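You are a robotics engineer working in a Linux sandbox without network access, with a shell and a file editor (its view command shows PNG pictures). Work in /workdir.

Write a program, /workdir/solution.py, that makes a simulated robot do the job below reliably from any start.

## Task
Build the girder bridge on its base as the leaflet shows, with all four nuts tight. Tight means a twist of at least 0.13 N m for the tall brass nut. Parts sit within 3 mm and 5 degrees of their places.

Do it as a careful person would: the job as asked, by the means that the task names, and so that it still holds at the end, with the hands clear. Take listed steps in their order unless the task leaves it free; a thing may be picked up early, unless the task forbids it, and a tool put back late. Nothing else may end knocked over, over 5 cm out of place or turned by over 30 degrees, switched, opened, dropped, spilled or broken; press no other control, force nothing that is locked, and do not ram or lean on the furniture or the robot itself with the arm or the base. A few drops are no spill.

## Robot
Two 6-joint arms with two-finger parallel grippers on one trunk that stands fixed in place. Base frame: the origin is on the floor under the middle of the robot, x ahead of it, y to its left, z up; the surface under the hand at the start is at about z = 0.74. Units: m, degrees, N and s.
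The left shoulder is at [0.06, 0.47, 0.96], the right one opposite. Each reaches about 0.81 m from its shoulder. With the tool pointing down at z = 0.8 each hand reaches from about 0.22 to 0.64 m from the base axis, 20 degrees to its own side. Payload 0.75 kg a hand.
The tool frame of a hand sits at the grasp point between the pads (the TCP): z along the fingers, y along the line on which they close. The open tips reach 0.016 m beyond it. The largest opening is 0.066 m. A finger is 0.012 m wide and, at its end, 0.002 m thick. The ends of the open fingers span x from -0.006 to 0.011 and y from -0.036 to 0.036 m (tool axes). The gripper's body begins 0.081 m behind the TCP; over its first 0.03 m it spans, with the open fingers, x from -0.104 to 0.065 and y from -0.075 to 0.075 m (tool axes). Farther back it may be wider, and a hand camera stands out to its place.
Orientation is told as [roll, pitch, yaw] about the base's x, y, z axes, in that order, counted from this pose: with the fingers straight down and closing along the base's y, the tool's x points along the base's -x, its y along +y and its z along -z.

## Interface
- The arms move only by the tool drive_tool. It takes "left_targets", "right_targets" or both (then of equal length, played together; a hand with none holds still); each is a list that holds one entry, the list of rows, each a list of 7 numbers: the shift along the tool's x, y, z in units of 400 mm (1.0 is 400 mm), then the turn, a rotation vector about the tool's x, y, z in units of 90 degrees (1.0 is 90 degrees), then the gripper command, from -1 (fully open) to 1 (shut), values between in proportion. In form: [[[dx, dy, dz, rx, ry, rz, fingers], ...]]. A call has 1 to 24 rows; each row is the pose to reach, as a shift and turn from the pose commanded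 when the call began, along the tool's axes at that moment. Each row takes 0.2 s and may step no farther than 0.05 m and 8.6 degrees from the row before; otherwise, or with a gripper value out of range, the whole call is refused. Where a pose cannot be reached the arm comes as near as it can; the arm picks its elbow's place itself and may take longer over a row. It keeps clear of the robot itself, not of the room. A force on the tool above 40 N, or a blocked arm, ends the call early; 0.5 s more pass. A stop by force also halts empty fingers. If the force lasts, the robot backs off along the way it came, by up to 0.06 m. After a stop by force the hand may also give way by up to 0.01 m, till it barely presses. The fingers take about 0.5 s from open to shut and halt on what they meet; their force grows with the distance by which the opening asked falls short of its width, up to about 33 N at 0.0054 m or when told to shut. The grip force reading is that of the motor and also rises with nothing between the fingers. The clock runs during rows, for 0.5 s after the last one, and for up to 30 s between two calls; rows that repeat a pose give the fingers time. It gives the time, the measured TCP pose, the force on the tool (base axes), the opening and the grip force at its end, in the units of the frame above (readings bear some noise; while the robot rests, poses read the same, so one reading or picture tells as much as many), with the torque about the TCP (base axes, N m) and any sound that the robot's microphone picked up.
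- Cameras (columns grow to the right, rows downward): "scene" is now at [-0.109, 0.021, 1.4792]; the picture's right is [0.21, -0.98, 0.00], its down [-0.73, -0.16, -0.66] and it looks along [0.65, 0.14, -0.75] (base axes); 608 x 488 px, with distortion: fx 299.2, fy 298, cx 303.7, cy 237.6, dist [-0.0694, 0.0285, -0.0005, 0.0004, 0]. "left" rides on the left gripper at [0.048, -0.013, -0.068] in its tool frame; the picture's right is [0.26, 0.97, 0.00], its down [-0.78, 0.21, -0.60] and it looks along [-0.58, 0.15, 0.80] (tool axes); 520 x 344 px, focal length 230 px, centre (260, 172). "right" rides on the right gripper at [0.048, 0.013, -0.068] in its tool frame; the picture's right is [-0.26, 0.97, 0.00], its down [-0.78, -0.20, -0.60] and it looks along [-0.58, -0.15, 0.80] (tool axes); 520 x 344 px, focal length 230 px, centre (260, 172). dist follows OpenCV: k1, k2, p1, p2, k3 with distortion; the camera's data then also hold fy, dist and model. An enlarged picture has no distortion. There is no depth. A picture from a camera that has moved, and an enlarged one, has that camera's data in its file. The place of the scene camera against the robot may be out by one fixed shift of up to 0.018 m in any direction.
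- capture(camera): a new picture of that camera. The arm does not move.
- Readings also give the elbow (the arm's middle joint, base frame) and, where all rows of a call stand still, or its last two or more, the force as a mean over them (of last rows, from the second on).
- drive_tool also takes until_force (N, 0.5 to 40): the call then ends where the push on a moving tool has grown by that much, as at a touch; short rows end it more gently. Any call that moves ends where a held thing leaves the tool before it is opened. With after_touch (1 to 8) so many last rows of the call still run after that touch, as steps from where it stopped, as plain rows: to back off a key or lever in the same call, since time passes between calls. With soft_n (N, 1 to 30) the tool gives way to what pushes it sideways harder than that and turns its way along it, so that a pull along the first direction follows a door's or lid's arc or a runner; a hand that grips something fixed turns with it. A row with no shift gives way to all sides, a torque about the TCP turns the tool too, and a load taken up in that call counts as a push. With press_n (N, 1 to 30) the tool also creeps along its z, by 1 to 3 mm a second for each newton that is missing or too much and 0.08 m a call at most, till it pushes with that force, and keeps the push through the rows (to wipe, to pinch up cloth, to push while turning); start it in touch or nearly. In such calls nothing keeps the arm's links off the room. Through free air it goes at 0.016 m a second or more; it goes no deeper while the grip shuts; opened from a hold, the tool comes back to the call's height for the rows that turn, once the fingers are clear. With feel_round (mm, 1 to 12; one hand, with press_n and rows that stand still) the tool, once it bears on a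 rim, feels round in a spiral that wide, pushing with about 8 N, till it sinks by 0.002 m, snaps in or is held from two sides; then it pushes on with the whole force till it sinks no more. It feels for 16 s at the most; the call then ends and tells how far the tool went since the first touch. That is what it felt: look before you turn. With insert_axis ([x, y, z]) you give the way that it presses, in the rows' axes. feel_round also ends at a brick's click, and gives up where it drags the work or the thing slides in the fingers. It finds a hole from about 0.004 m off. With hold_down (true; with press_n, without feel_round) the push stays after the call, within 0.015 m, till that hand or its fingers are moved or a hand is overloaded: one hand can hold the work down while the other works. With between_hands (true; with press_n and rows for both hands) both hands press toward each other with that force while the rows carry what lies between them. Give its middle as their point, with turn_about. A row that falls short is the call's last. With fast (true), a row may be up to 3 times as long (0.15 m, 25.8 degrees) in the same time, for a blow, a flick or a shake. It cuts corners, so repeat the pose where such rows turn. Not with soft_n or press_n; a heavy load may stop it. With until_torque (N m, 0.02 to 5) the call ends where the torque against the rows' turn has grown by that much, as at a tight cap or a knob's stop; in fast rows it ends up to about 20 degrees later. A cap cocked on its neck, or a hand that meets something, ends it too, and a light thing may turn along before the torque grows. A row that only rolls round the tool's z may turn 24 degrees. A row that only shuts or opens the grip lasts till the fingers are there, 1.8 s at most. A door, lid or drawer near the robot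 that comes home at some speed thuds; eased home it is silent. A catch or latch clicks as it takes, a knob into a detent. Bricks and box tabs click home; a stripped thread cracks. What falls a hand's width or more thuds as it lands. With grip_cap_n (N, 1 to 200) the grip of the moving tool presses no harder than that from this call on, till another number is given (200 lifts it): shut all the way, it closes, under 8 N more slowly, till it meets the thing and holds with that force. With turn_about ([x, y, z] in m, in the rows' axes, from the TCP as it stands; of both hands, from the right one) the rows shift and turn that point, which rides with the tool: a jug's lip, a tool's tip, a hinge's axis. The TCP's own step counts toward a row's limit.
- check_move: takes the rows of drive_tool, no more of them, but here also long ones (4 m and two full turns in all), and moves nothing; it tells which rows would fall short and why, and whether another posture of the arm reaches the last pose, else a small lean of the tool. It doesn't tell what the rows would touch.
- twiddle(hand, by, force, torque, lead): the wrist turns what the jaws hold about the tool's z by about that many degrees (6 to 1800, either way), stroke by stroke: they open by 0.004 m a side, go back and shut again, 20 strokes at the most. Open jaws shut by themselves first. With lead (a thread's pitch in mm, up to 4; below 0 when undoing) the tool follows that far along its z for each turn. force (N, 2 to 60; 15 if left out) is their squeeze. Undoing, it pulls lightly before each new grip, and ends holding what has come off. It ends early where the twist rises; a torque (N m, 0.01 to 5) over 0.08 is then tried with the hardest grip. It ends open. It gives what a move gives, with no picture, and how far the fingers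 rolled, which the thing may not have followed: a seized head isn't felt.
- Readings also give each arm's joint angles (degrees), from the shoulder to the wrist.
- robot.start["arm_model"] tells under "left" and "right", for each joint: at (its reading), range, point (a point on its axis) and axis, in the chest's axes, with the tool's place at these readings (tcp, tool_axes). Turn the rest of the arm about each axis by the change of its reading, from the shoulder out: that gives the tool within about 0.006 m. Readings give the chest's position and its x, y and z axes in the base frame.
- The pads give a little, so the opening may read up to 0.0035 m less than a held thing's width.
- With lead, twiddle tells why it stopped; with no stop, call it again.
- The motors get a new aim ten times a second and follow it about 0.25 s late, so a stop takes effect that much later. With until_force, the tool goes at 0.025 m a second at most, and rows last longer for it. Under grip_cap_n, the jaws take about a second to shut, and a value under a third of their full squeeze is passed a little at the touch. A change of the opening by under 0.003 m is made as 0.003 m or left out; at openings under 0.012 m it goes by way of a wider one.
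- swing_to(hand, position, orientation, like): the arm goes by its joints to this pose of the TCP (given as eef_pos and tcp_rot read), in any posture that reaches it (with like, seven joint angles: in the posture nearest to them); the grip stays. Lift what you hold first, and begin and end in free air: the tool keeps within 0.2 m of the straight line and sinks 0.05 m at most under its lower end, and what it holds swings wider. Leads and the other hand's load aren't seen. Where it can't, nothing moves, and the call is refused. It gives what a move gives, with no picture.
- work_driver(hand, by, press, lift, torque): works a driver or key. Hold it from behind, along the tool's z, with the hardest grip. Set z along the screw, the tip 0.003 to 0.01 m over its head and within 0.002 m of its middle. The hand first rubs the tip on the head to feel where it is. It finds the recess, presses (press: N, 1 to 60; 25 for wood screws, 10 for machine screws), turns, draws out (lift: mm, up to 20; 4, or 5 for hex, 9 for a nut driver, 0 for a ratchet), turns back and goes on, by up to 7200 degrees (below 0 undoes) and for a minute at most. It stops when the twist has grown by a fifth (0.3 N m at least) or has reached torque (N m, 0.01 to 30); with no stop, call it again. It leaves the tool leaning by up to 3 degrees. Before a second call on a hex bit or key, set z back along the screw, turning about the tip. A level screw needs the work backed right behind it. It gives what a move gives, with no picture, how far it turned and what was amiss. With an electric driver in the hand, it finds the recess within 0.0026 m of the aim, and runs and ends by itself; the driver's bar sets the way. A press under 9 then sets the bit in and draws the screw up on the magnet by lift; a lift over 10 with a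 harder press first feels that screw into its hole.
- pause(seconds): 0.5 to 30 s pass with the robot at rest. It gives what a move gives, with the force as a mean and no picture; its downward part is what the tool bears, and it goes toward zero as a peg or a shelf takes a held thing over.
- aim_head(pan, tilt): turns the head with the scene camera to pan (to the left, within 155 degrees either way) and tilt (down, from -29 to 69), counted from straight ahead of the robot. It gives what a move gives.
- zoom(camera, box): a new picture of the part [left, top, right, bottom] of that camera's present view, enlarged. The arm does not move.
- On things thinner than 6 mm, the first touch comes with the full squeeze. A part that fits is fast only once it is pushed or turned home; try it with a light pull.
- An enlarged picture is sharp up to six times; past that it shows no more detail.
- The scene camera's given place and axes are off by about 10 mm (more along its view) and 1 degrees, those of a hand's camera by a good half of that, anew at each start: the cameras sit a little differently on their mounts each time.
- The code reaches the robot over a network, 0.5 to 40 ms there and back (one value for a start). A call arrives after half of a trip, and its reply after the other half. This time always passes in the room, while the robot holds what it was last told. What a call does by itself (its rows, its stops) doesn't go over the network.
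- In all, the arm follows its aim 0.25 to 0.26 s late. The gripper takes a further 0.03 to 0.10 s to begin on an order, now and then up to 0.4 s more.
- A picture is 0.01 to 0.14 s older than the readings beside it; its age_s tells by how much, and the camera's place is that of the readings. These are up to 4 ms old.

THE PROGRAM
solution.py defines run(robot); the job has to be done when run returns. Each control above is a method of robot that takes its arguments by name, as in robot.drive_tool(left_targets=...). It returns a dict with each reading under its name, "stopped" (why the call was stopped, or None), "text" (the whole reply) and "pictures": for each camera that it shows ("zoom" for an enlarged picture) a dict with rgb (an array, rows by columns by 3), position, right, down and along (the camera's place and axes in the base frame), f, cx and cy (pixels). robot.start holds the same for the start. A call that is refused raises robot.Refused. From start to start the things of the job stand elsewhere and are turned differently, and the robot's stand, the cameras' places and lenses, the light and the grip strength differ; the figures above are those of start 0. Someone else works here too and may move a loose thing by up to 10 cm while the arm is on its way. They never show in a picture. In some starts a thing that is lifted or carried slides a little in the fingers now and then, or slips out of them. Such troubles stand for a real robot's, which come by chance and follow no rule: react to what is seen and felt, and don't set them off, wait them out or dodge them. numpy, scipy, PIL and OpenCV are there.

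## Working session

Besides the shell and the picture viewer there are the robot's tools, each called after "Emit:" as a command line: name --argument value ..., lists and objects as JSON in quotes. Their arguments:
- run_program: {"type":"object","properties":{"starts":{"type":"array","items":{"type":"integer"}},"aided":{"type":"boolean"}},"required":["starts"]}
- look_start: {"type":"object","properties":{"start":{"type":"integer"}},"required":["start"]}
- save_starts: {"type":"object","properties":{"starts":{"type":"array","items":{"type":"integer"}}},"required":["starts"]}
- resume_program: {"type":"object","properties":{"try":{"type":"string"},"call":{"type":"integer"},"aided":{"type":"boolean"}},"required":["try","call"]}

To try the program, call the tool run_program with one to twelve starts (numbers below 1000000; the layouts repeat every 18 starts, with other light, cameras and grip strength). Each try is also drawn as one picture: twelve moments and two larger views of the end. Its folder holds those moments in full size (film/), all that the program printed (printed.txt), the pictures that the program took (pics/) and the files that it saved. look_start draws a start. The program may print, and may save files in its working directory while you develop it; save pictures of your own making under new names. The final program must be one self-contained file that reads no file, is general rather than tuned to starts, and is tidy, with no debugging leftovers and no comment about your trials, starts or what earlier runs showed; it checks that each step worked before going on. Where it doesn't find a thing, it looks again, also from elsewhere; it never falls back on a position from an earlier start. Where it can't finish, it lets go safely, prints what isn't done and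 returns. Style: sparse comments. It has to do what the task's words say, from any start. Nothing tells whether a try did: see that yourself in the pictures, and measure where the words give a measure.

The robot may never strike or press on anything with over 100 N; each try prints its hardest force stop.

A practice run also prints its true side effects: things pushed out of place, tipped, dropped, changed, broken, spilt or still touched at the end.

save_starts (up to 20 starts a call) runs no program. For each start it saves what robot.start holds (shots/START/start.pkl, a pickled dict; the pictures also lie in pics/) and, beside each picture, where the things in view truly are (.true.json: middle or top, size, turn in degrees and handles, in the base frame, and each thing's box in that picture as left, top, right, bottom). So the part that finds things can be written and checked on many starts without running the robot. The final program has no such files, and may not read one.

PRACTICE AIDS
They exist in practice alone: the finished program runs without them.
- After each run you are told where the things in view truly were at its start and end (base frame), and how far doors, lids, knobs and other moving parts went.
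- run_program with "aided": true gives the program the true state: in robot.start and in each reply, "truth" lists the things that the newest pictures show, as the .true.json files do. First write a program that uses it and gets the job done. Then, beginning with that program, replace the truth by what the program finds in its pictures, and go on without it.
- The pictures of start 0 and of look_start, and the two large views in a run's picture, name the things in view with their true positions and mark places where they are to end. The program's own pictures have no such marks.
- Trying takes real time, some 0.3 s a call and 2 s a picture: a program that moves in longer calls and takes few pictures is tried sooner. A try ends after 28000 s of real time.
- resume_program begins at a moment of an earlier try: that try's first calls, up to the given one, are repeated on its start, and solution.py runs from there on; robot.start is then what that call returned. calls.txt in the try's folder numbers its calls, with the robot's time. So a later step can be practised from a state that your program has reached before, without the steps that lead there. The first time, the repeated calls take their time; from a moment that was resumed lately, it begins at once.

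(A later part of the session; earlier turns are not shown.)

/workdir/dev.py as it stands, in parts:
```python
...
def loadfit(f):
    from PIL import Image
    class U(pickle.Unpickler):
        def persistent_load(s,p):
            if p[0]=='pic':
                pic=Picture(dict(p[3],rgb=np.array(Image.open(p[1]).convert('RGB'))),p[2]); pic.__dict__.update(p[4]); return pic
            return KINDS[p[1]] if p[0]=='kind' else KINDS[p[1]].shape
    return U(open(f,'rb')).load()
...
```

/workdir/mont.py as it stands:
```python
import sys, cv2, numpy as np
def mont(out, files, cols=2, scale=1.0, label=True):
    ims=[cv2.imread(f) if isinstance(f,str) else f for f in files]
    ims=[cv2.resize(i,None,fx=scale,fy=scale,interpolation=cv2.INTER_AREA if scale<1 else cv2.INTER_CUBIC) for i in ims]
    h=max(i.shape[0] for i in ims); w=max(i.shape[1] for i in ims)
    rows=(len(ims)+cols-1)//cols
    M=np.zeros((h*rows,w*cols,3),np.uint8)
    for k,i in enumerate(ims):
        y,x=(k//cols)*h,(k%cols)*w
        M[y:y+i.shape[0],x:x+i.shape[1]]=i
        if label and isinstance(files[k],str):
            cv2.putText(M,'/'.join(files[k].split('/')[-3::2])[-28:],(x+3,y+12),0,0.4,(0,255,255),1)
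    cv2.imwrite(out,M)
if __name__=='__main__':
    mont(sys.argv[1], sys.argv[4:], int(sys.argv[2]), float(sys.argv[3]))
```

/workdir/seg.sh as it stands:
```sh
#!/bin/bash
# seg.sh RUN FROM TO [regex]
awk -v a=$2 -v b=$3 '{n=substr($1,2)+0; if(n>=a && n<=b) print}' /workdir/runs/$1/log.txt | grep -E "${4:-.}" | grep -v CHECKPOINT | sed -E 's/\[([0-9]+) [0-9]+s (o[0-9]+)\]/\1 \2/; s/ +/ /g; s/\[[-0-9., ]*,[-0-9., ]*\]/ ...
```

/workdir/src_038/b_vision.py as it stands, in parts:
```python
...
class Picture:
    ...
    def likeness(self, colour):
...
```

```bash
cd /workdir && cat src/b_vision.py
```

```text
# ---------------------------------------------------------------- fitting solid models to pictures

# hue (degrees), its tolerance, least and most saturation, in white-balanced log-chroma
COLOURS = {'teal': (-154, 22, 0.22, 2.0), 'wood': (-6, 16, 0.2, 0.75), 'cream': (-12, 28, 0.085, 0.33),
           'green': (-96, 24, 0.14, 2.0), 'blue': (172, 18, 0.25, 2.0), 'red': (34, 16, 0.3, 2.0),
           'yellow': (-23, 13, 0.5, 3.0), 'brass': (-15, 14, 0.27, 1.0), 'grey': None}
NAMES = list(COLOURS)
GREY = NAMES.index('grey')
OPPONENT = (np.array([[1, 0, -1], [1, -2, 1]]) / np.sqrt([[2], [6]])).T.astype(np.float32)


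def box(x, y, z):
    x, y = [v if np.ndim(v) else (-v / 2, v / 2) for v in (x, y)]
    return np.array([(i, j, k) for i in x for j in y for k in z], float)


def lathe(rings, at=(0, 0), n=24):
    """Vertices of a turned solid from (diameter, height) rings; n = 6 gives a hexagon by its width across flats."""
    grow = 2 / np.sqrt(3) if n == 6 else 1 + (np.pi / n) ** 2 / 4
    return np.array([(at[0] + grow * d / 2 * np.cos(t), at[1] + grow * d / 2 * np.sin(t), z)
                     for d, z in rings for t in np.arange(n) * 2 * np.pi / n])


class Shape:
    """Convex solids (vertices in mm, colour) with holes (solid, x, y, z0, z1, diameter), cut into short edges."""

    def __init__(self, solids, holes=(), step=2.0):
        rows, planes, self.first = [], [], []
        for i, (V, _) in enumerate(solids):
            hull = ConvexHull(V)
            eq = hull.equations
            self.first.append(sum(map(len, planes)))
            planes.append(np.unique(eq.round(6), axis=0))
            for f, (tri, near) in enumerate(zip(hull.simplices, hull.neighbors)):
                for j, g in enumerate(near):
                    bend = eq[f, :3] @ eq[g, :3]
                    if g > f and bend < 0.9999:
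                        a, b = V[np.delete(tri, j)]
                        n = int(np.linalg.norm(b - a) / step) + 1
                        rows += [(*(a + (b - a) * (k + 0.5) / n), *(b - a) / n, *eq[f, :3], *eq[g, :3], 0, bend < 0.8, i)
                                 for k in range(n)]
        for i, x, y, z0, z1, d in holes:
            for t in np.arange(12) * np.pi / 6:
                c, s = np.cos(t), np.sin(t)
                rows += [(x + c * d / 2, y + s * d / 2, z, -s * d / 4, c * d / 4, 0, 0, 0, way, -c, -s, 0,
                          (z1 - z0) / d, z1 - z0 > d, i) for z, way in ((z0, -1), (z1, 1))]
        E = np.array(rows, float)
        self.at, self.along, self.n1, self.n2 = E[:, :3] * MM, E[:, 3:6] * MM, E[:, 6:9], E[:, 9:12]
        self.depth, self.crease, self.owner = E[:, 12], E[:, 13] > 0, E[:, 14].astype(int)
        self.solids = [(V * MM, NAMES.index(colour)) for V, colour in solids]
        self.colour = np.array([colour for _, colour in self.solids])[self.owner]
        self.lot = np.arange(len(E)) * 0.6180339887 % 1
        self.planes = (np.vstack(planes) * [1, 1, 1, MM]).astype(np.float32)
        self.low, self.high = self.at.min(0), self.at.max(0)
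        self.middle, self.radius = (self.low + self.high) / 2, np.linalg.norm(self.high - self.low) / 2
        self.corners = box(*zip(self.low, self.high))
        rim = self.at[self.depth == 0]
        self.skin = rim[np.unique((rim / (6 * MM)).round(), axis=0, return_index=True)[1]]

    def hides(self, P, eye, margin):
        """For each point and solid: does the solid stand between the point and the eye?"""
        N, d = self.planes[:, :3].T, self.planes[:, 3] - np.float32(margin)
        a, b = P.astype(np.float32) @ N + d, eye.astype(np.float32) @ N + d
        with np.errstate(divide='ignore', invalid='ignore'):
            t = a / (a - b)
        enter = np.maximum.reduceat(np.where(a > 0, np.where(b > 0, 2, t), 0), self.first, axis=1)
        leave = np.minimum.reduceat(np.where(b > 0, t, 1), self.first, axis=1)
        return enter < leave


def sample(image, uv):
    return cv2.remap(image, np.float32(uv), None, cv2.INTER_LINEAR, borderMode=cv2.BORDER_REPLICATE)


class Picture:
    """An undistorted picture; `told` is the camera's pose as the robot gives it, `grey` the tint of the table."""

    def __init__(self, data, grey=None):
        self.f, self.centre = data['f'], np.array([data['cx'], data['cy']]) - 0.5
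        U, _, V = np.linalg.svd(np.array([data['right'], data['down'], data['along']]).T)
        self.told = pose(U @ V, data['position'])
        self.rgb = cv2.GaussianBlur(np.asarray(data['rgb'], np.float32), (0, 0), 0.7)
        self.size = np.array(self.rgb.shape[1::-1])
        tint = np.log(self.rgb + 8) @ OPPONENT
        if grey is None:
            pale = tint[::3, ::3][self.rgb[::3, ::3].mean(2) > 55]
            grey = np.zeros(2)
            for width in (0.25, 0.1, 0.05):
                near = pale[np.linalg.norm(pale - grey, axis=1) < width]
                grey = np.median(near, 0) if len(near) > 50 else grey
        self.grey = grey
        tint -= np.float32(grey)
        self.hue, self.sat = np.degrees(np.arctan2(tint[..., 1], tint[..., 0])), np.hypot(tint[..., 0], tint[..., 1])
        self.maps = {}

    def likeness(self, colour):
        if colour not in self.maps:
            if colour == GREY:
                m = np.clip((0.22 - self.sat) / 0.1, 0, 1)
            else:
                hue, tolerance, least, most = COLOURS[NAMES[colour]]
                right_hue = 1 / (1 + np.square(np.square(((self.hue - hue + 180) % 360 - 180) / tolerance)))
                m = right_hue * np.clip((self.sat / least - 0.6) / 0.8, 0, 1) * np.clip((1.2 - self.sat / most) / 0.4, 0, 1)
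                washed_out = self.likeness(GREY) if NAMES[colour] == 'cream' else 0.45 * np.maximum(right_hue, self.likeness(GREY))
                m = np.maximum(m, np.clip((self.rgb.max(2) - 241) / 10, 0, 1) * washed_out)
            self.maps[colour] = m.astype(np.float32)
        return self.maps[colour]

    def project(self, P):
        return self.f * P[..., :2] / np.maximum(P[..., 2:], 0.01) + self.centre

    def ground(self, cam, uv, height):
        """Where the rays through these pixels meet a level plane."""
        ray = np.concatenate([(np.asarray(uv) - self.centre) / self.f, np.ones(np.shape(uv)[:-1] + (1,))], -1) @ cam[:3, :3].T
        return cam[:3, 3] + ray * (height - cam[2, 3]) / np.minimum(ray[..., 2:], -0.05)

    def edges(self, uv, normal, colour, outline, reach):
        """The three likeliest edges along each normal: offsets (px) and scores."""
        grid = uv[:, None] + np.arange(-reach - 4, reach + 5)[:, None] * normal[:, None]
        side = normal[:, None, ::-1] * [1.3, -1.3]
        rgb = sum(sample(self.rgb, grid + k * side) for k in (-1, 0, 1)) / 3
        d = rgb[:, 2:] - rgb[:, :-2]
        slope = np.sqrt(d.mean(2) ** 2 + 2 * ((d @ OPPONENT) ** 2).sum(2))
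        like = np.zeros(grid.shape[:2], np.float32)
        for c in np.unique(colour):
            like[colour == c] = sample(self.likeness(c), grid[colour == c])
        g, before, after = slope[:, 3:-3], slope[:, 2:-4], slope[:, 4:-2]
        inner, outer = np.maximum(like[:, 2:-6], like[:, 1:-7]), np.minimum(like[:, 6:-2], like[:, 7:-1])
        strength = g / (g + 0.12 * rgb[:, 4:-4].mean(2) + 2)
        score = strength * inner * np.where((outline & (colour != GREY))[:, None], 1 - 0.8 * outer, 0.5)
        score *= (g >= before) & (g > after) & (strength > 0.2)
        best = np.argsort(-score, 1)[:, :3]
        g, before, after, score = (np.take_along_axis(v, best, 1) for v in (g, before, after, score))
        return best - reach + np.clip((after - before) / (2 * (2 * g - before - after) + 1e-6), -0.5, 0.5), score


def stitch(tiles):
    """One picture from enlargements of the same view."""
    f = tiles[0]['f']
    spans = np.array([(np.array([(0, 0), t['rgb'].shape[1::-1]]) - [t['cx'], t['cy']]) * f / t['f'] for t in tiles])
    low = spans[:, 0].min(0)
    size = tuple(np.ceil(spans[:, 1].max(0) - low).astype(int))
    total = np.zeros(size[::-1] + (4,), np.float32)
    for tile, span in zip(tiles, spans):
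        k = f / tile['f']
        weight = np.outer(*[np.minimum(np.arange(n) + 1, n - np.arange(n)).clip(0, 20) for n in tile['rgb'].shape[:2]])[..., None]
        total += cv2.warpAffine(np.float32(np.dstack([tile['rgb'] * weight, weight])), np.c_[k * np.eye(2), span[0] - low + (k - 1) / 2], size)
    return dict(tiles[0], rgb=total[..., :3] / np.maximum(total[..., 3:], 1e-6), cx=-low[0], cy=-low[1])


def chain(poses, links):
    T = np.eye(4)
    for link in links:
        T = T @ (poses[link] if isinstance(link, str) else link)
    return T


def visible(pic, cam, shape, T, screens, holes=True, spacing=5.0):
    """Edge samples of a shape that the camera should see: index, pixel, outward normal, whether on the outline."""
    M = inv(cam) @ T
    eye = inv(M)[:3, 3]
    v = eye - shape.at
    far = np.linalg.norm(v, axis=1)
    a, b = (shape.n1 * v).sum(1) / far, (shape.n2 * v).sum(1) / far
    outline = (a * b < 0) & ((a > 0) | (-a * b >= shape.depth * (1 - a * a)))
    i = np.flatnonzero(outline | (shape.crease & (a > 0.15) & (b > 0.15)) if holes else outline & (shape.depth == 0))
    P = apply(M, shape.at[i])
    uv = pic.project(P)
    t = pic.project(P + 0.01 * shape.along[i] @ M[:3, :3].T) - uv
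    keep = (P[:, 2] > 0.02) & np.all((uv > 4) & (uv < pic.size - 5), 1) & (shape.lot[i] * spacing < 100 * np.linalg.norm(t, axis=1))
    i, P, uv, t = i[keep], P[keep], uv[keep], t[keep]
    hidden = shape.hides(shape.at[i], eye, -0.1 * MM)
    hidden[np.arange(len(i)), shape.owner[i]] = False
    keep = ~hidden.any(1)
    X = apply(T, shape.at[i])
    sight = X - cam[:3, 3]
    sight /= np.linalg.norm(sight, axis=1, keepdims=True)
    for other, To, margin in screens:
        if To is not T:
            c = apply(To, other.middle) - cam[:3, 3]
            k = np.flatnonzero(keep & (c @ c - (sight @ c) ** 2 < (other.radius + 0.01) ** 2))
            if len(k):
                back = inv(To)
                keep[k] = ~other.hides(apply(back, X[k]), apply(back, cam[:3, 3]), margin).any(1)
    i, P, uv, t = i[keep], P[keep], uv[keep], t[keep]
    normal = t[:, ::-1] * [1, -1] / np.linalg.norm(t, axis=1, keepdims=True)
    out = pic.project(P + 1e-4 * (shape.n1[i] + shape.n2[i]) @ M[:3, :3].T) - uv
    return i, uv, normal * np.where((out * normal).sum(1) < 0, -1, 1)[:, None], outline[i]


Fit = namedtuple('Fit', 'poses spread share merit')


def fit(views, bodies, screens, poses, free, search):
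    """Moves the free poses till the bodies' edges lie on the pictures' edges.

    A chain is a list of poses and of names in `poses`. views: (picture, chain); bodies: {name: (shape, chain)};
    screens: (shape, chain, margin), which only hide; free: {name: its prior's sigmas or covariance}; search: radii (mm), coarse to fine.
    Gives the poses, their covariances, the share of the outline that was found for each body and for all (None), and the net count of edges found.
    """
    start, poses = poses, dict(poses)
    slot = {name: slice(6 * k, 6 * k + 6) for k, name in enumerate(free)}
    free = {name: spread if spread.ndim == 2 else np.diag(spread ** 2) for name, spread in free.items()}
    prior = np.linalg.inv(block_diag(*free.values()))
    for radius in search:
        placed = {name: chain(poses, links) for name, (_, links) in bodies.items()}
        blinds = [(shape, chain(poses, links), margin) for shape, links, margin in screens]
        blinds += [(bodies[name][0], T, -0.1 * MM) for name, T in placed.items()]
        blocks = []
        for pic, mount in views:
            cam = chain(poses, mount)
            for n, (name, (shape, links)) in enumerate(bodies.items()):
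                i, uv, normal, outline = visible(pic, cam, shape, placed[name], blinds, radius < 3.5)
                if len(i) < 3:
                    continue
                X = apply(placed[name], shape.at[i])
                P = apply(inv(cam), X)
                reach = int(np.clip(pic.f * radius * MM / np.median(P[:, 2]), 3, 60))
                found, score = pic.edges(uv, normal, shape.colour[i], outline, reach)
                pull = np.c_[normal, -(normal * P[:, :2]).sum(1) / P[:, 2]] * (pic.f / P[:, 2:]) @ cam[:3, :3].T
                J = np.zeros((len(i), len(prior)))
                for sign, path in ((1, links), (-1, mount)):
                    for k, link in enumerate(path):
                        if isinstance(link, str) and link in slot:
                            W = chain(poses, path[:k + 1])
                            J[:, slot[link]] += sign * np.c_[pull @ W[:3, :3], np.cross(X - W[:3, 3], pull) @ W[:3, :3]]
                coloured = outline & (shape.colour[i] != GREY) & (shape.depth[i] < 1)
                telling = coloured if coloured.sum() > 12 else outline
                blocks.append((J, found, score, np.full(len(i), reach), np.full(len(i), 1 / (1 + len(i) / 60)), np.where(telling, n, -1)))
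        if not blocks:
            return Fit(poses, free, dict.fromkeys([None, *bodies], 0.0), 0.0)
        J, found, score, reach, share, owner = (np.concatenate(v) for v in zip(*blocks))
        drift = np.concatenate([offset(inv(start[name]) @ poses[name]) for name in free])
        step = np.zeros(len(prior))
        for shrink in (0.6, 0.6, 0.45, 0.35, 0.25, 0.2, 0.15, 0.15):
            width = np.maximum(reach * shrink, 0.7)[:, None]
            w = score * np.exp(-0.5 * ((found - (J @ step)[:, None]) / width) ** 2)
            w /= w.sum(1, keepdims=True) + 0.15
            w *= share[:, None] / (0.7 * width) ** 2
            H = (J.T * w.sum(1)) @ J + prior
            step = np.linalg.solve(H, J.T @ (w * found).sum(1) - prior @ drift)
        for name in free:
            poses[name] = poses[name] @ nudge(step[slot[name]])
    hit = ((np.abs(found - (J @ step)[:, None]) < np.maximum(1.5, 0.35 * reach)[:, None]) & (score > 0.05)).any(1)
    C = np.linalg.inv(H)
    counted = {None: owner >= 0, **{name: owner == n for n, name in enumerate(bodies)}}
    return Fit(poses, {name: C[slot[name], slot[name]] for name in free},
               {name: hit[k].sum() / max(k.sum(), 12) for name, k in counted.items()}, hit.sum() - 0.5 * (~hit).sum())


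def paint(pic, cam, bodies, scale=1.0, whole=False):
    """Colour labels (-1 for none) of (shape, pose) bodies as the camera would see them, and the label image's corner."""
    solids = sorted(((apply(T, V), colour) for shape, T in bodies for V, colour in shape.solids), key=lambda s: s[0][:, 2].max())
    back = inv(cam)
    outlines = [((pic.project(apply(back, V)) + 0.5) * scale - 0.5, colour) for V, colour in solids if apply(back, V)[:, 2].min() > 0.005]
    corner, size = np.zeros(2, int), np.round(pic.size * scale).astype(int)
    if not whole and outlines:
        uv = np.vstack([uv for uv, _ in outlines]).clip(-size, 2 * size)
        corner = np.floor(uv.min(0)).astype(int) - 5
        size = np.ceil(uv.max(0)).astype(int) + 6 - corner
    labels = np.full(size[::-1], -1, np.int16)
    for uv, colour in outlines:
        cv2.fillConvexPoly(labels, cv2.convexHull(np.int32((uv - corner).clip(-3e4, 3e4) * 16)), colour, cv2.LINE_8, 4)
    return labels, corner


def match(pic, cam, bodies, guesses, known, slack):
    """Slides the bodies' silhouette about each guessed pose, by up to `slack`; gives the best score and pose.

    `known` marks the pixels that other things are known to cover.
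    """
    middle = apply(guesses[0] @ bodies[0][1], bodies[0][0].middle)
    per_metre = pic.f / max(apply(inv(cam), middle)[2], 0.03)
    scale = min(1.0, 40 / (per_metre * bodies[0][0].radius), 1000 / per_metre)
    pad = int(slack * per_metre * scale) + 1
    span = int(1.6 * bodies[0][0].radius * per_metre * scale) + pad + 8
    origin = ((pic.project(apply(inv(cam), middle)) + 0.5) * scale).astype(int) - span
    warp = np.c_[scale * np.eye(2), (scale - 1) / 2 - origin]
    covered = cv2.warpAffine(known, warp, (2 * span, 2 * span), borderValue=1).astype(np.float32)
    colours = {colour for shape, _ in bodies for _, colour in shape.solids} - {GREY}
    like = {c: cv2.warpAffine(pic.likeness(c), warp, (2 * span, 2 * span)) * (1 - covered) for c in colours | {GREY}}
    strange = np.maximum(1 - covered - like[GREY], sum(like[c] for c in colours))
    best = (-1.0, guesses[0])
    for T in guesses:
        labels, corner = paint(pic, cam, [(shape, T @ at) for shape, at in bodies], scale)
        inside = (labels >= 0) & (labels != GREY)
        ring = cv2.dilate(np.uint8(inside), np.ones((11, 11))) > cv2.dilate(np.uint8(labels >= 0), np.ones((3, 3)))
        u, v = corner - origin - pad
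        window = np.s_[v:v + labels.shape[0] + 2 * pad, u:u + labels.shape[1] + 2 * pad]
        if min(u, v) < 0 or max(window[0].stop, window[1].stop) > 2 * span or not inside.any():
            continue

        def total(image, template):
            return cv2.matchTemplate(image[window], np.float32(template), cv2.TM_CCORR)

        score = sum(total(like[c], labels == c) for c in colours) / (inside.sum() - 0.75 * total(covered, inside))
        score -= 0.7 * total(strange, ring) / ring.sum()
        _, top, _, at = cv2.minMaxLoc(score)
        if top > best[0]:
            here = apply(T @ bodies[0][1], bodies[0][0].middle)
            there = pic.ground(cam, pic.project(apply(inv(cam), here)) + (np.array(at) - pad) / scale, here[2])
            best = (top, pose(p=there - here) @ T)
    return best
```

```bash
cd /workdir && python mont.py v/m.png 3 1 runs/038_start28/o/{254,255,256,265,268,270}.jpg
```

```text
(no output)
```

View /workdir/v/m.png

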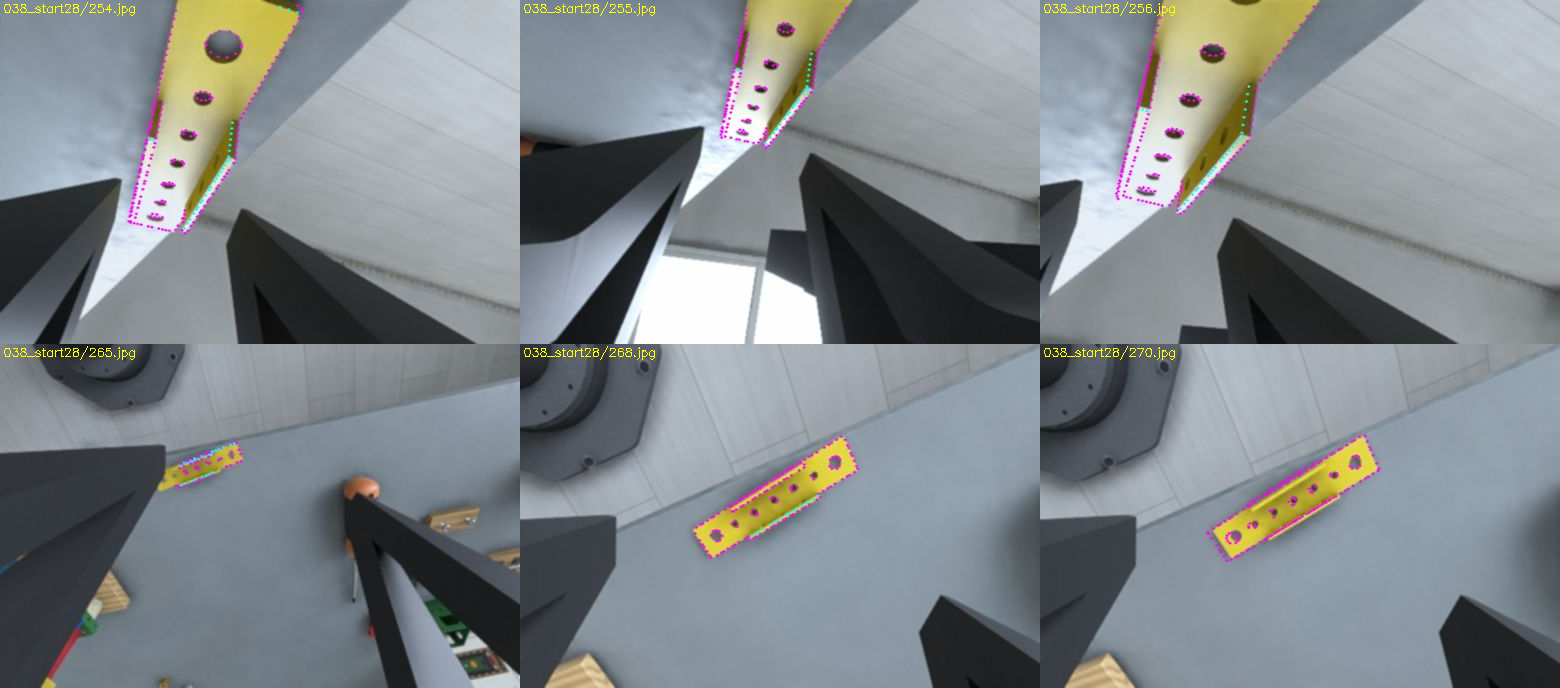

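```bash
cd /workdir; for r in runs/03[4-8]_start*; do grep -E 'slipped out|not to be seen in the fingers' $r/log.txt | grep TROUBLE | while read l; do c=$(echo $l | sed -E 's/^\[([0-9]+).*/\1/'); echo "$r $(echo $l | cut -c1-70)"; W=130 ./seg.sh $(basename $r) $((c-25)) $((c+50)) 'MOVE|!!|found' | head -5; done; done 2>/dev/null | cut -c1-130; cat src/a_kin.py | head -70; cat quick.py
```

```text
runs/034_start3 [707 860s o282] TROUBLE the nut is not to be seen in the fingers dge.p
729 o286 MOVE nut r lean 0 pad [-2.5 0. 2.5] c 0.9=0.0+0.9 drop 7 [ 579. -494.]->[ 472.1 -195.8 846.6] SEAT
runs/034_start3 [755 920s o361] TROUBLE the nut is not to be seen in the fingers dge.p
792 o449 MOVE nut r lean -8 pad [-2.5 0. 3. ] c 1.1=0.0+0.0 drop 0 [ 400.6 -180.2]->[ 385. -160. 740.] 
runs/034_start3 [801 978s o469] TROUBLE the nut is not to be seen in the fingers bridg
792 o449 MOVE nut r lean -8 pad [-2.5 0. 3. ] c 1.1=0.0+0.0 drop 0 [ 400.6 -180.2]->[ 385. -160. 740.] 
runs/034_start3 [805 982s o486] TROUBLE the nut is not to be seen in the fingers ge.py
792 o449 MOVE nut r lean -8 pad [-2.5 0. 3. ] c 1.1=0.0+0.0 drop 0 [ 400.6 -180.2]->[ 385. -160. 740.] 
runs/034_start3 [809 987s o503] TROUBLE the nut is not to be seen in the fingers ge.py
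792 o449 MOVE nut r lean -8 pad [-2.5 0. 3. ] c 1.1=0.0+0.0 drop 0 [ 400.6 -180.2]->[ 385. -160. 740.] 
runs/034_start3 [813 992s o520] TROUBLE the nut is not to be seen in the fingers ge.py
792 o449 MOVE nut r lean -8 pad [-2.5 0. 3. ] c 1.1=0.0+0.0 drop 0 [ 400.6 -180.2]->[ 385. -160. 740.] 
runs/036_start1 [87 139s o2] TROUBLE the pier has slipped out of the fingers bridge.py
76 o0 MOVE pier l lean -22 pad [ 0.8 0. 21.3] c 1.0=0.0+0.3 drop 0 [579.9 169.3]->[498.1 -35.8 755.6] SEAT
87 o2 !! drive_tool stopped in row 6 (left hand): the held thing left the tool; the commanded pose is now the measured one ['stopp
100 o2 found truss 1.66 [ 292.7 -149.7 740. ] 1.00
100 o2 found truss 1.57 [ 339.8 -101.3 740. ] 1.00
100 o2 found deck 1.91 [419.7 -87.3 740. ] 1.00
runs/036_start17 [619 800s o196] TROUBLE the tie has slipped out of the fingers bridge.
607 o177 MOVE tie l lean 30 pad [0. 0. 6.] c 2.0=0.4+0.4 drop 0 [478. 274.6]->[454. -44.8 845.1] SEAT
619 o196 !! drive_tool stopped in row 1 (left hand): the held thing left the tool; the commanded pose is now the measured one ['st
632 o196 found tie 1.88 [486.7 275.3 740. ] 1.00
632 o196 found tie 1.80 [551.4 221. 752. ] -1.00
632 o196 found nut 1.88 [ 317.4 -247.7 740. ] 1.00
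runs/038_start20 [597 872s o226] TROUBLE the truss has slipped out of the fingers bridg
586 o224 MOVE truss l lean -22 pad [ 0. 0. 45.3] c 0.9=0.0+0.2 drop 0 [549.9 180.9]->[486.1 -26.7 793.1] SEAT
597 o226 !! drive_tool stopped in row 19 (left hand): the held thing left the tool; the commanded pose is now the measured one ['s
641 o230 TROUBLE no truss is to be found ridge.py", line 1964, in fetch
runs/038_start23 [395 543s o94] TROUBLE the girder has slipped out of the fingers bridg
381 o92 MOVE girder r lean -22 pad [0. 0. 5.3] c 1.6=0.5+0.3 drop 0 [279.8 138.7]->[ 512.9 -169.8 781.1] SEAT
395 o94 !! drive_tool stopped in row 6 (right hand): the held thing left the tool; the commanded pose is now the measured one ['st
412 o94 found deck 1.68 [399. -47.4 740. ] 1.00
412 o94 found girder 1.94 [291.4 126.4 740. ] 1.00
415 o96 found deck 1.38 [399.2 -25.4 740. ] 1.00
runs/038_start25 [274 369s o66] TROUBLE the girder has slipped out of the fingers bridg
260 o62 MOVE girder l lean -15 pad [ 0. 0.3 15.2] c 5.4=0.0+0.0 drop 0 [575.9 125.5]->[385. 80. 740.] 
274 o66 !! drive_tool stopped in row 7 (left hand): the held thing left the tool; the commanded pose is now the measured one ['sto
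287 o66 found girder 1.85 [574.1 126. 740. ] 1.00
287 o66 MOVE girder l lean -30 pad [ 0.2 0.4 16.6] c 7.2=0.0+0.4 drop 0 [715.4 314.1]->[400. 60. 740.] 
310 o88 MOVE girder r lean -15 pad [0. 0. 4.6] c 0.5=0.0+0.1 drop 0 [397. 59.5]->[ 568.6 -177.4 781.1] SEAT
runs/038_start34 [233 326s o51] TROUBLE the pier has slipped out of the fingers bridge.
217 o47 MOVE pier r lean -38 pad [ 1.2 0. 28.7] c 2.6=0.2+0.2 drop 0 [370.9 180.3]->[627.6 -70.4 755.5] SEAT
233 o51 !! drive_tool stopped in row 6 (right hand): the held thing left the tool; the commanded pose is now the measured one ['st
246 o51 found pier 1.71 [385. 173.7 751. ] 0.00
246 o51 MOVE pier l lean 38 pad [-1.2 0. 22.7] c 7.3=1.3+0.0 drop 0 [420.7 168.6]->[355. 180. 740.] 
268 o56 MOVE pier r lean 38 pad [-1.2 0. 28.7] c 3.9=0.6+1.2 drop 0 [353.4 182. ]->[627.9 -70.3 755.6] SEAT
"""Builds the girder bridge: finds the parts, calibrates both arms on the base, seats each part by sight, runs the nuts down."""
from collections import namedtuple
from itertools import product

import cv2
import numpy as np
from scipy import ndimage
from scipy.linalg import block_diag
from scipy.optimize import least_squares
from scipy.spatial import ConvexHull
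from scipy.spatial.transform import Rotation as Rot

MM, DEG = 0.001, np.pi / 180
TABLE = 0.74


class Trouble(Exception):
    """A step did not work out."""


# ---------------------------------------------------------------- poses and arm kinematics

DOWN = np.diag([-1.0, 1.0, -1.0])
FLANGE = np.array([[0.0, 0, 1], [0, 1, 0], [-1, 0, 0]])
UPPER_ARM, KINK, FOREARM, HAND = np.hypot(0.06, 0.3), np.arctan2(0.06, 0.3), 0.3, 0.1998


def spin(axis, angle):
    c, s = np.cos(angle), np.sin(angle)
    i, j = (axis + 1) % 3, (axis + 2) % 3
    R = np.zeros(np.shape(angle) + (3, 3))
    R[..., axis, axis] = 1
    R[..., i, i] = R[..., j, j] = c
    R[..., j, i], R[..., i, j] = s, -s
    return R


def pose(R=np.eye(3), p=(0, 0, 0)):
    R, p = np.asarray(R, float), np.asarray(p, float)
    T = np.zeros(np.broadcast_shapes(R.shape[:-2], p.shape[:-1]) + (4, 4))
    T[..., :3, :3], T[..., :3, 3], T[..., 3, 3] = R, p, 1
    return T


def flat(x, y, z, yaw=0.0):
    return pose(spin(2, yaw), np.stack(np.broadcast_arrays(x, y, z), -1))


def up(height):
    return flat(0, 0, height)


def heading(T):
    return np.arctan2(T[..., 1, 0], T[..., 0, 0])


def inv(T):
    Rt = np.swapaxes(T[..., :3, :3], -1, -2)
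    return pose(Rt, -(Rt @ T[..., :3, 3:])[..., 0])


def apply(T, P):
    if np.ndim(P) == 1:
        return T[..., :3, :3] @ P + T[..., :3, 3]
    return P @ np.swapaxes(T[..., :3, :3], -1, -2) + T[..., None, :3, 3]


def place(balls, T):
    """Balls (x, y, z, radius) carried to each of these poses."""
    P = apply(T, balls[..., :3])
import sys; sys.path.insert(0,'/workdir')
from dev import *
Job.run_down=lambda s,nut: setattr(nut,'tight',True)
def run(robot):
    try: bridge.run(Proxy(robot))
    except Exception:
        log(traceback.format_exc()); print(traceback.format_exc()[-200:])
    import resource; log('END cpu',time.process_time()-S['t0'],'MB',resource.getrusage(0).ru_maxrss/1e3)
```

```bash
cd /workdir && cat ed.py off.py && python - <<'E'
from off import *
a=loadfit('runs/038_start28/o/254.pkl'); pic=a[0][0][0]
for u,v in ((160,200),(165,175),(175,150),(185,135),(190,115),(200,85),(110,220),(120,150),(50,50)): print(u,v,pic.rgb[v,u],pic.hue[v,u],pic.sat[v,u],pic.likeness(6)[v,u])
E
```

```text
def sub(f,a,b,n=1):
    f=f if '/' in f or f.endswith('.py') and '_' not in f[:2] else 'src/'+f
    s=open(f).read(); assert s.count(a)>=1,(f,a)
    if n==1: assert s.count(a)==1,(f,a,s.count(a))
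    open(f,'w').write(s.replace(a,b))
def between(f,a,b,new):
    """replace from the start of a up to (not including) b"""
    f='src/'+f; s=open(f).read(); assert s.count(a)==1,(f,a,s.count(a))
    i=s.index(a); j=len(s) if b is None else s.index(b,i+1)
    open(f,'w').write(s[:i]+new+s[j:])
from dev import *
S['draw']=0
bridge.log=lambda *a: print(*map(fmt,a))
class R:
    Refused=KeyError
def ck(run,call):
    r=Proxy.__new__(Proxy); r.__dict__.update(r=None,Refused=KeyError); return load(r,run,call)
160 200 [210.7 217.5 221.9] 3.5369575 0.055698194 0.0
165 175 [229.  234.2 226.9] -7.89551 0.098091304 0.0
175 150 [219.4 221.  198.7] -12.91545 0.16230682 0.0
185 135 [59.1 53.3 31.3] -16.263567 0.4878441 0.4380276
190 115 [209.  205.4 161.5] -16.63486 0.2770744 0.0
200 85 [211.9 204.9 131.6] -20.11486 0.4389329 0.34649163
110 220 [81.1 82.  77. ] -9.08297 0.12584245 0.0
120 150 [152.5 166.4 180.5] 165.47644 0.02360864 0.0
50 50 [133.7 148.3 159.4] -171.24162 0.027288552 0.0
```

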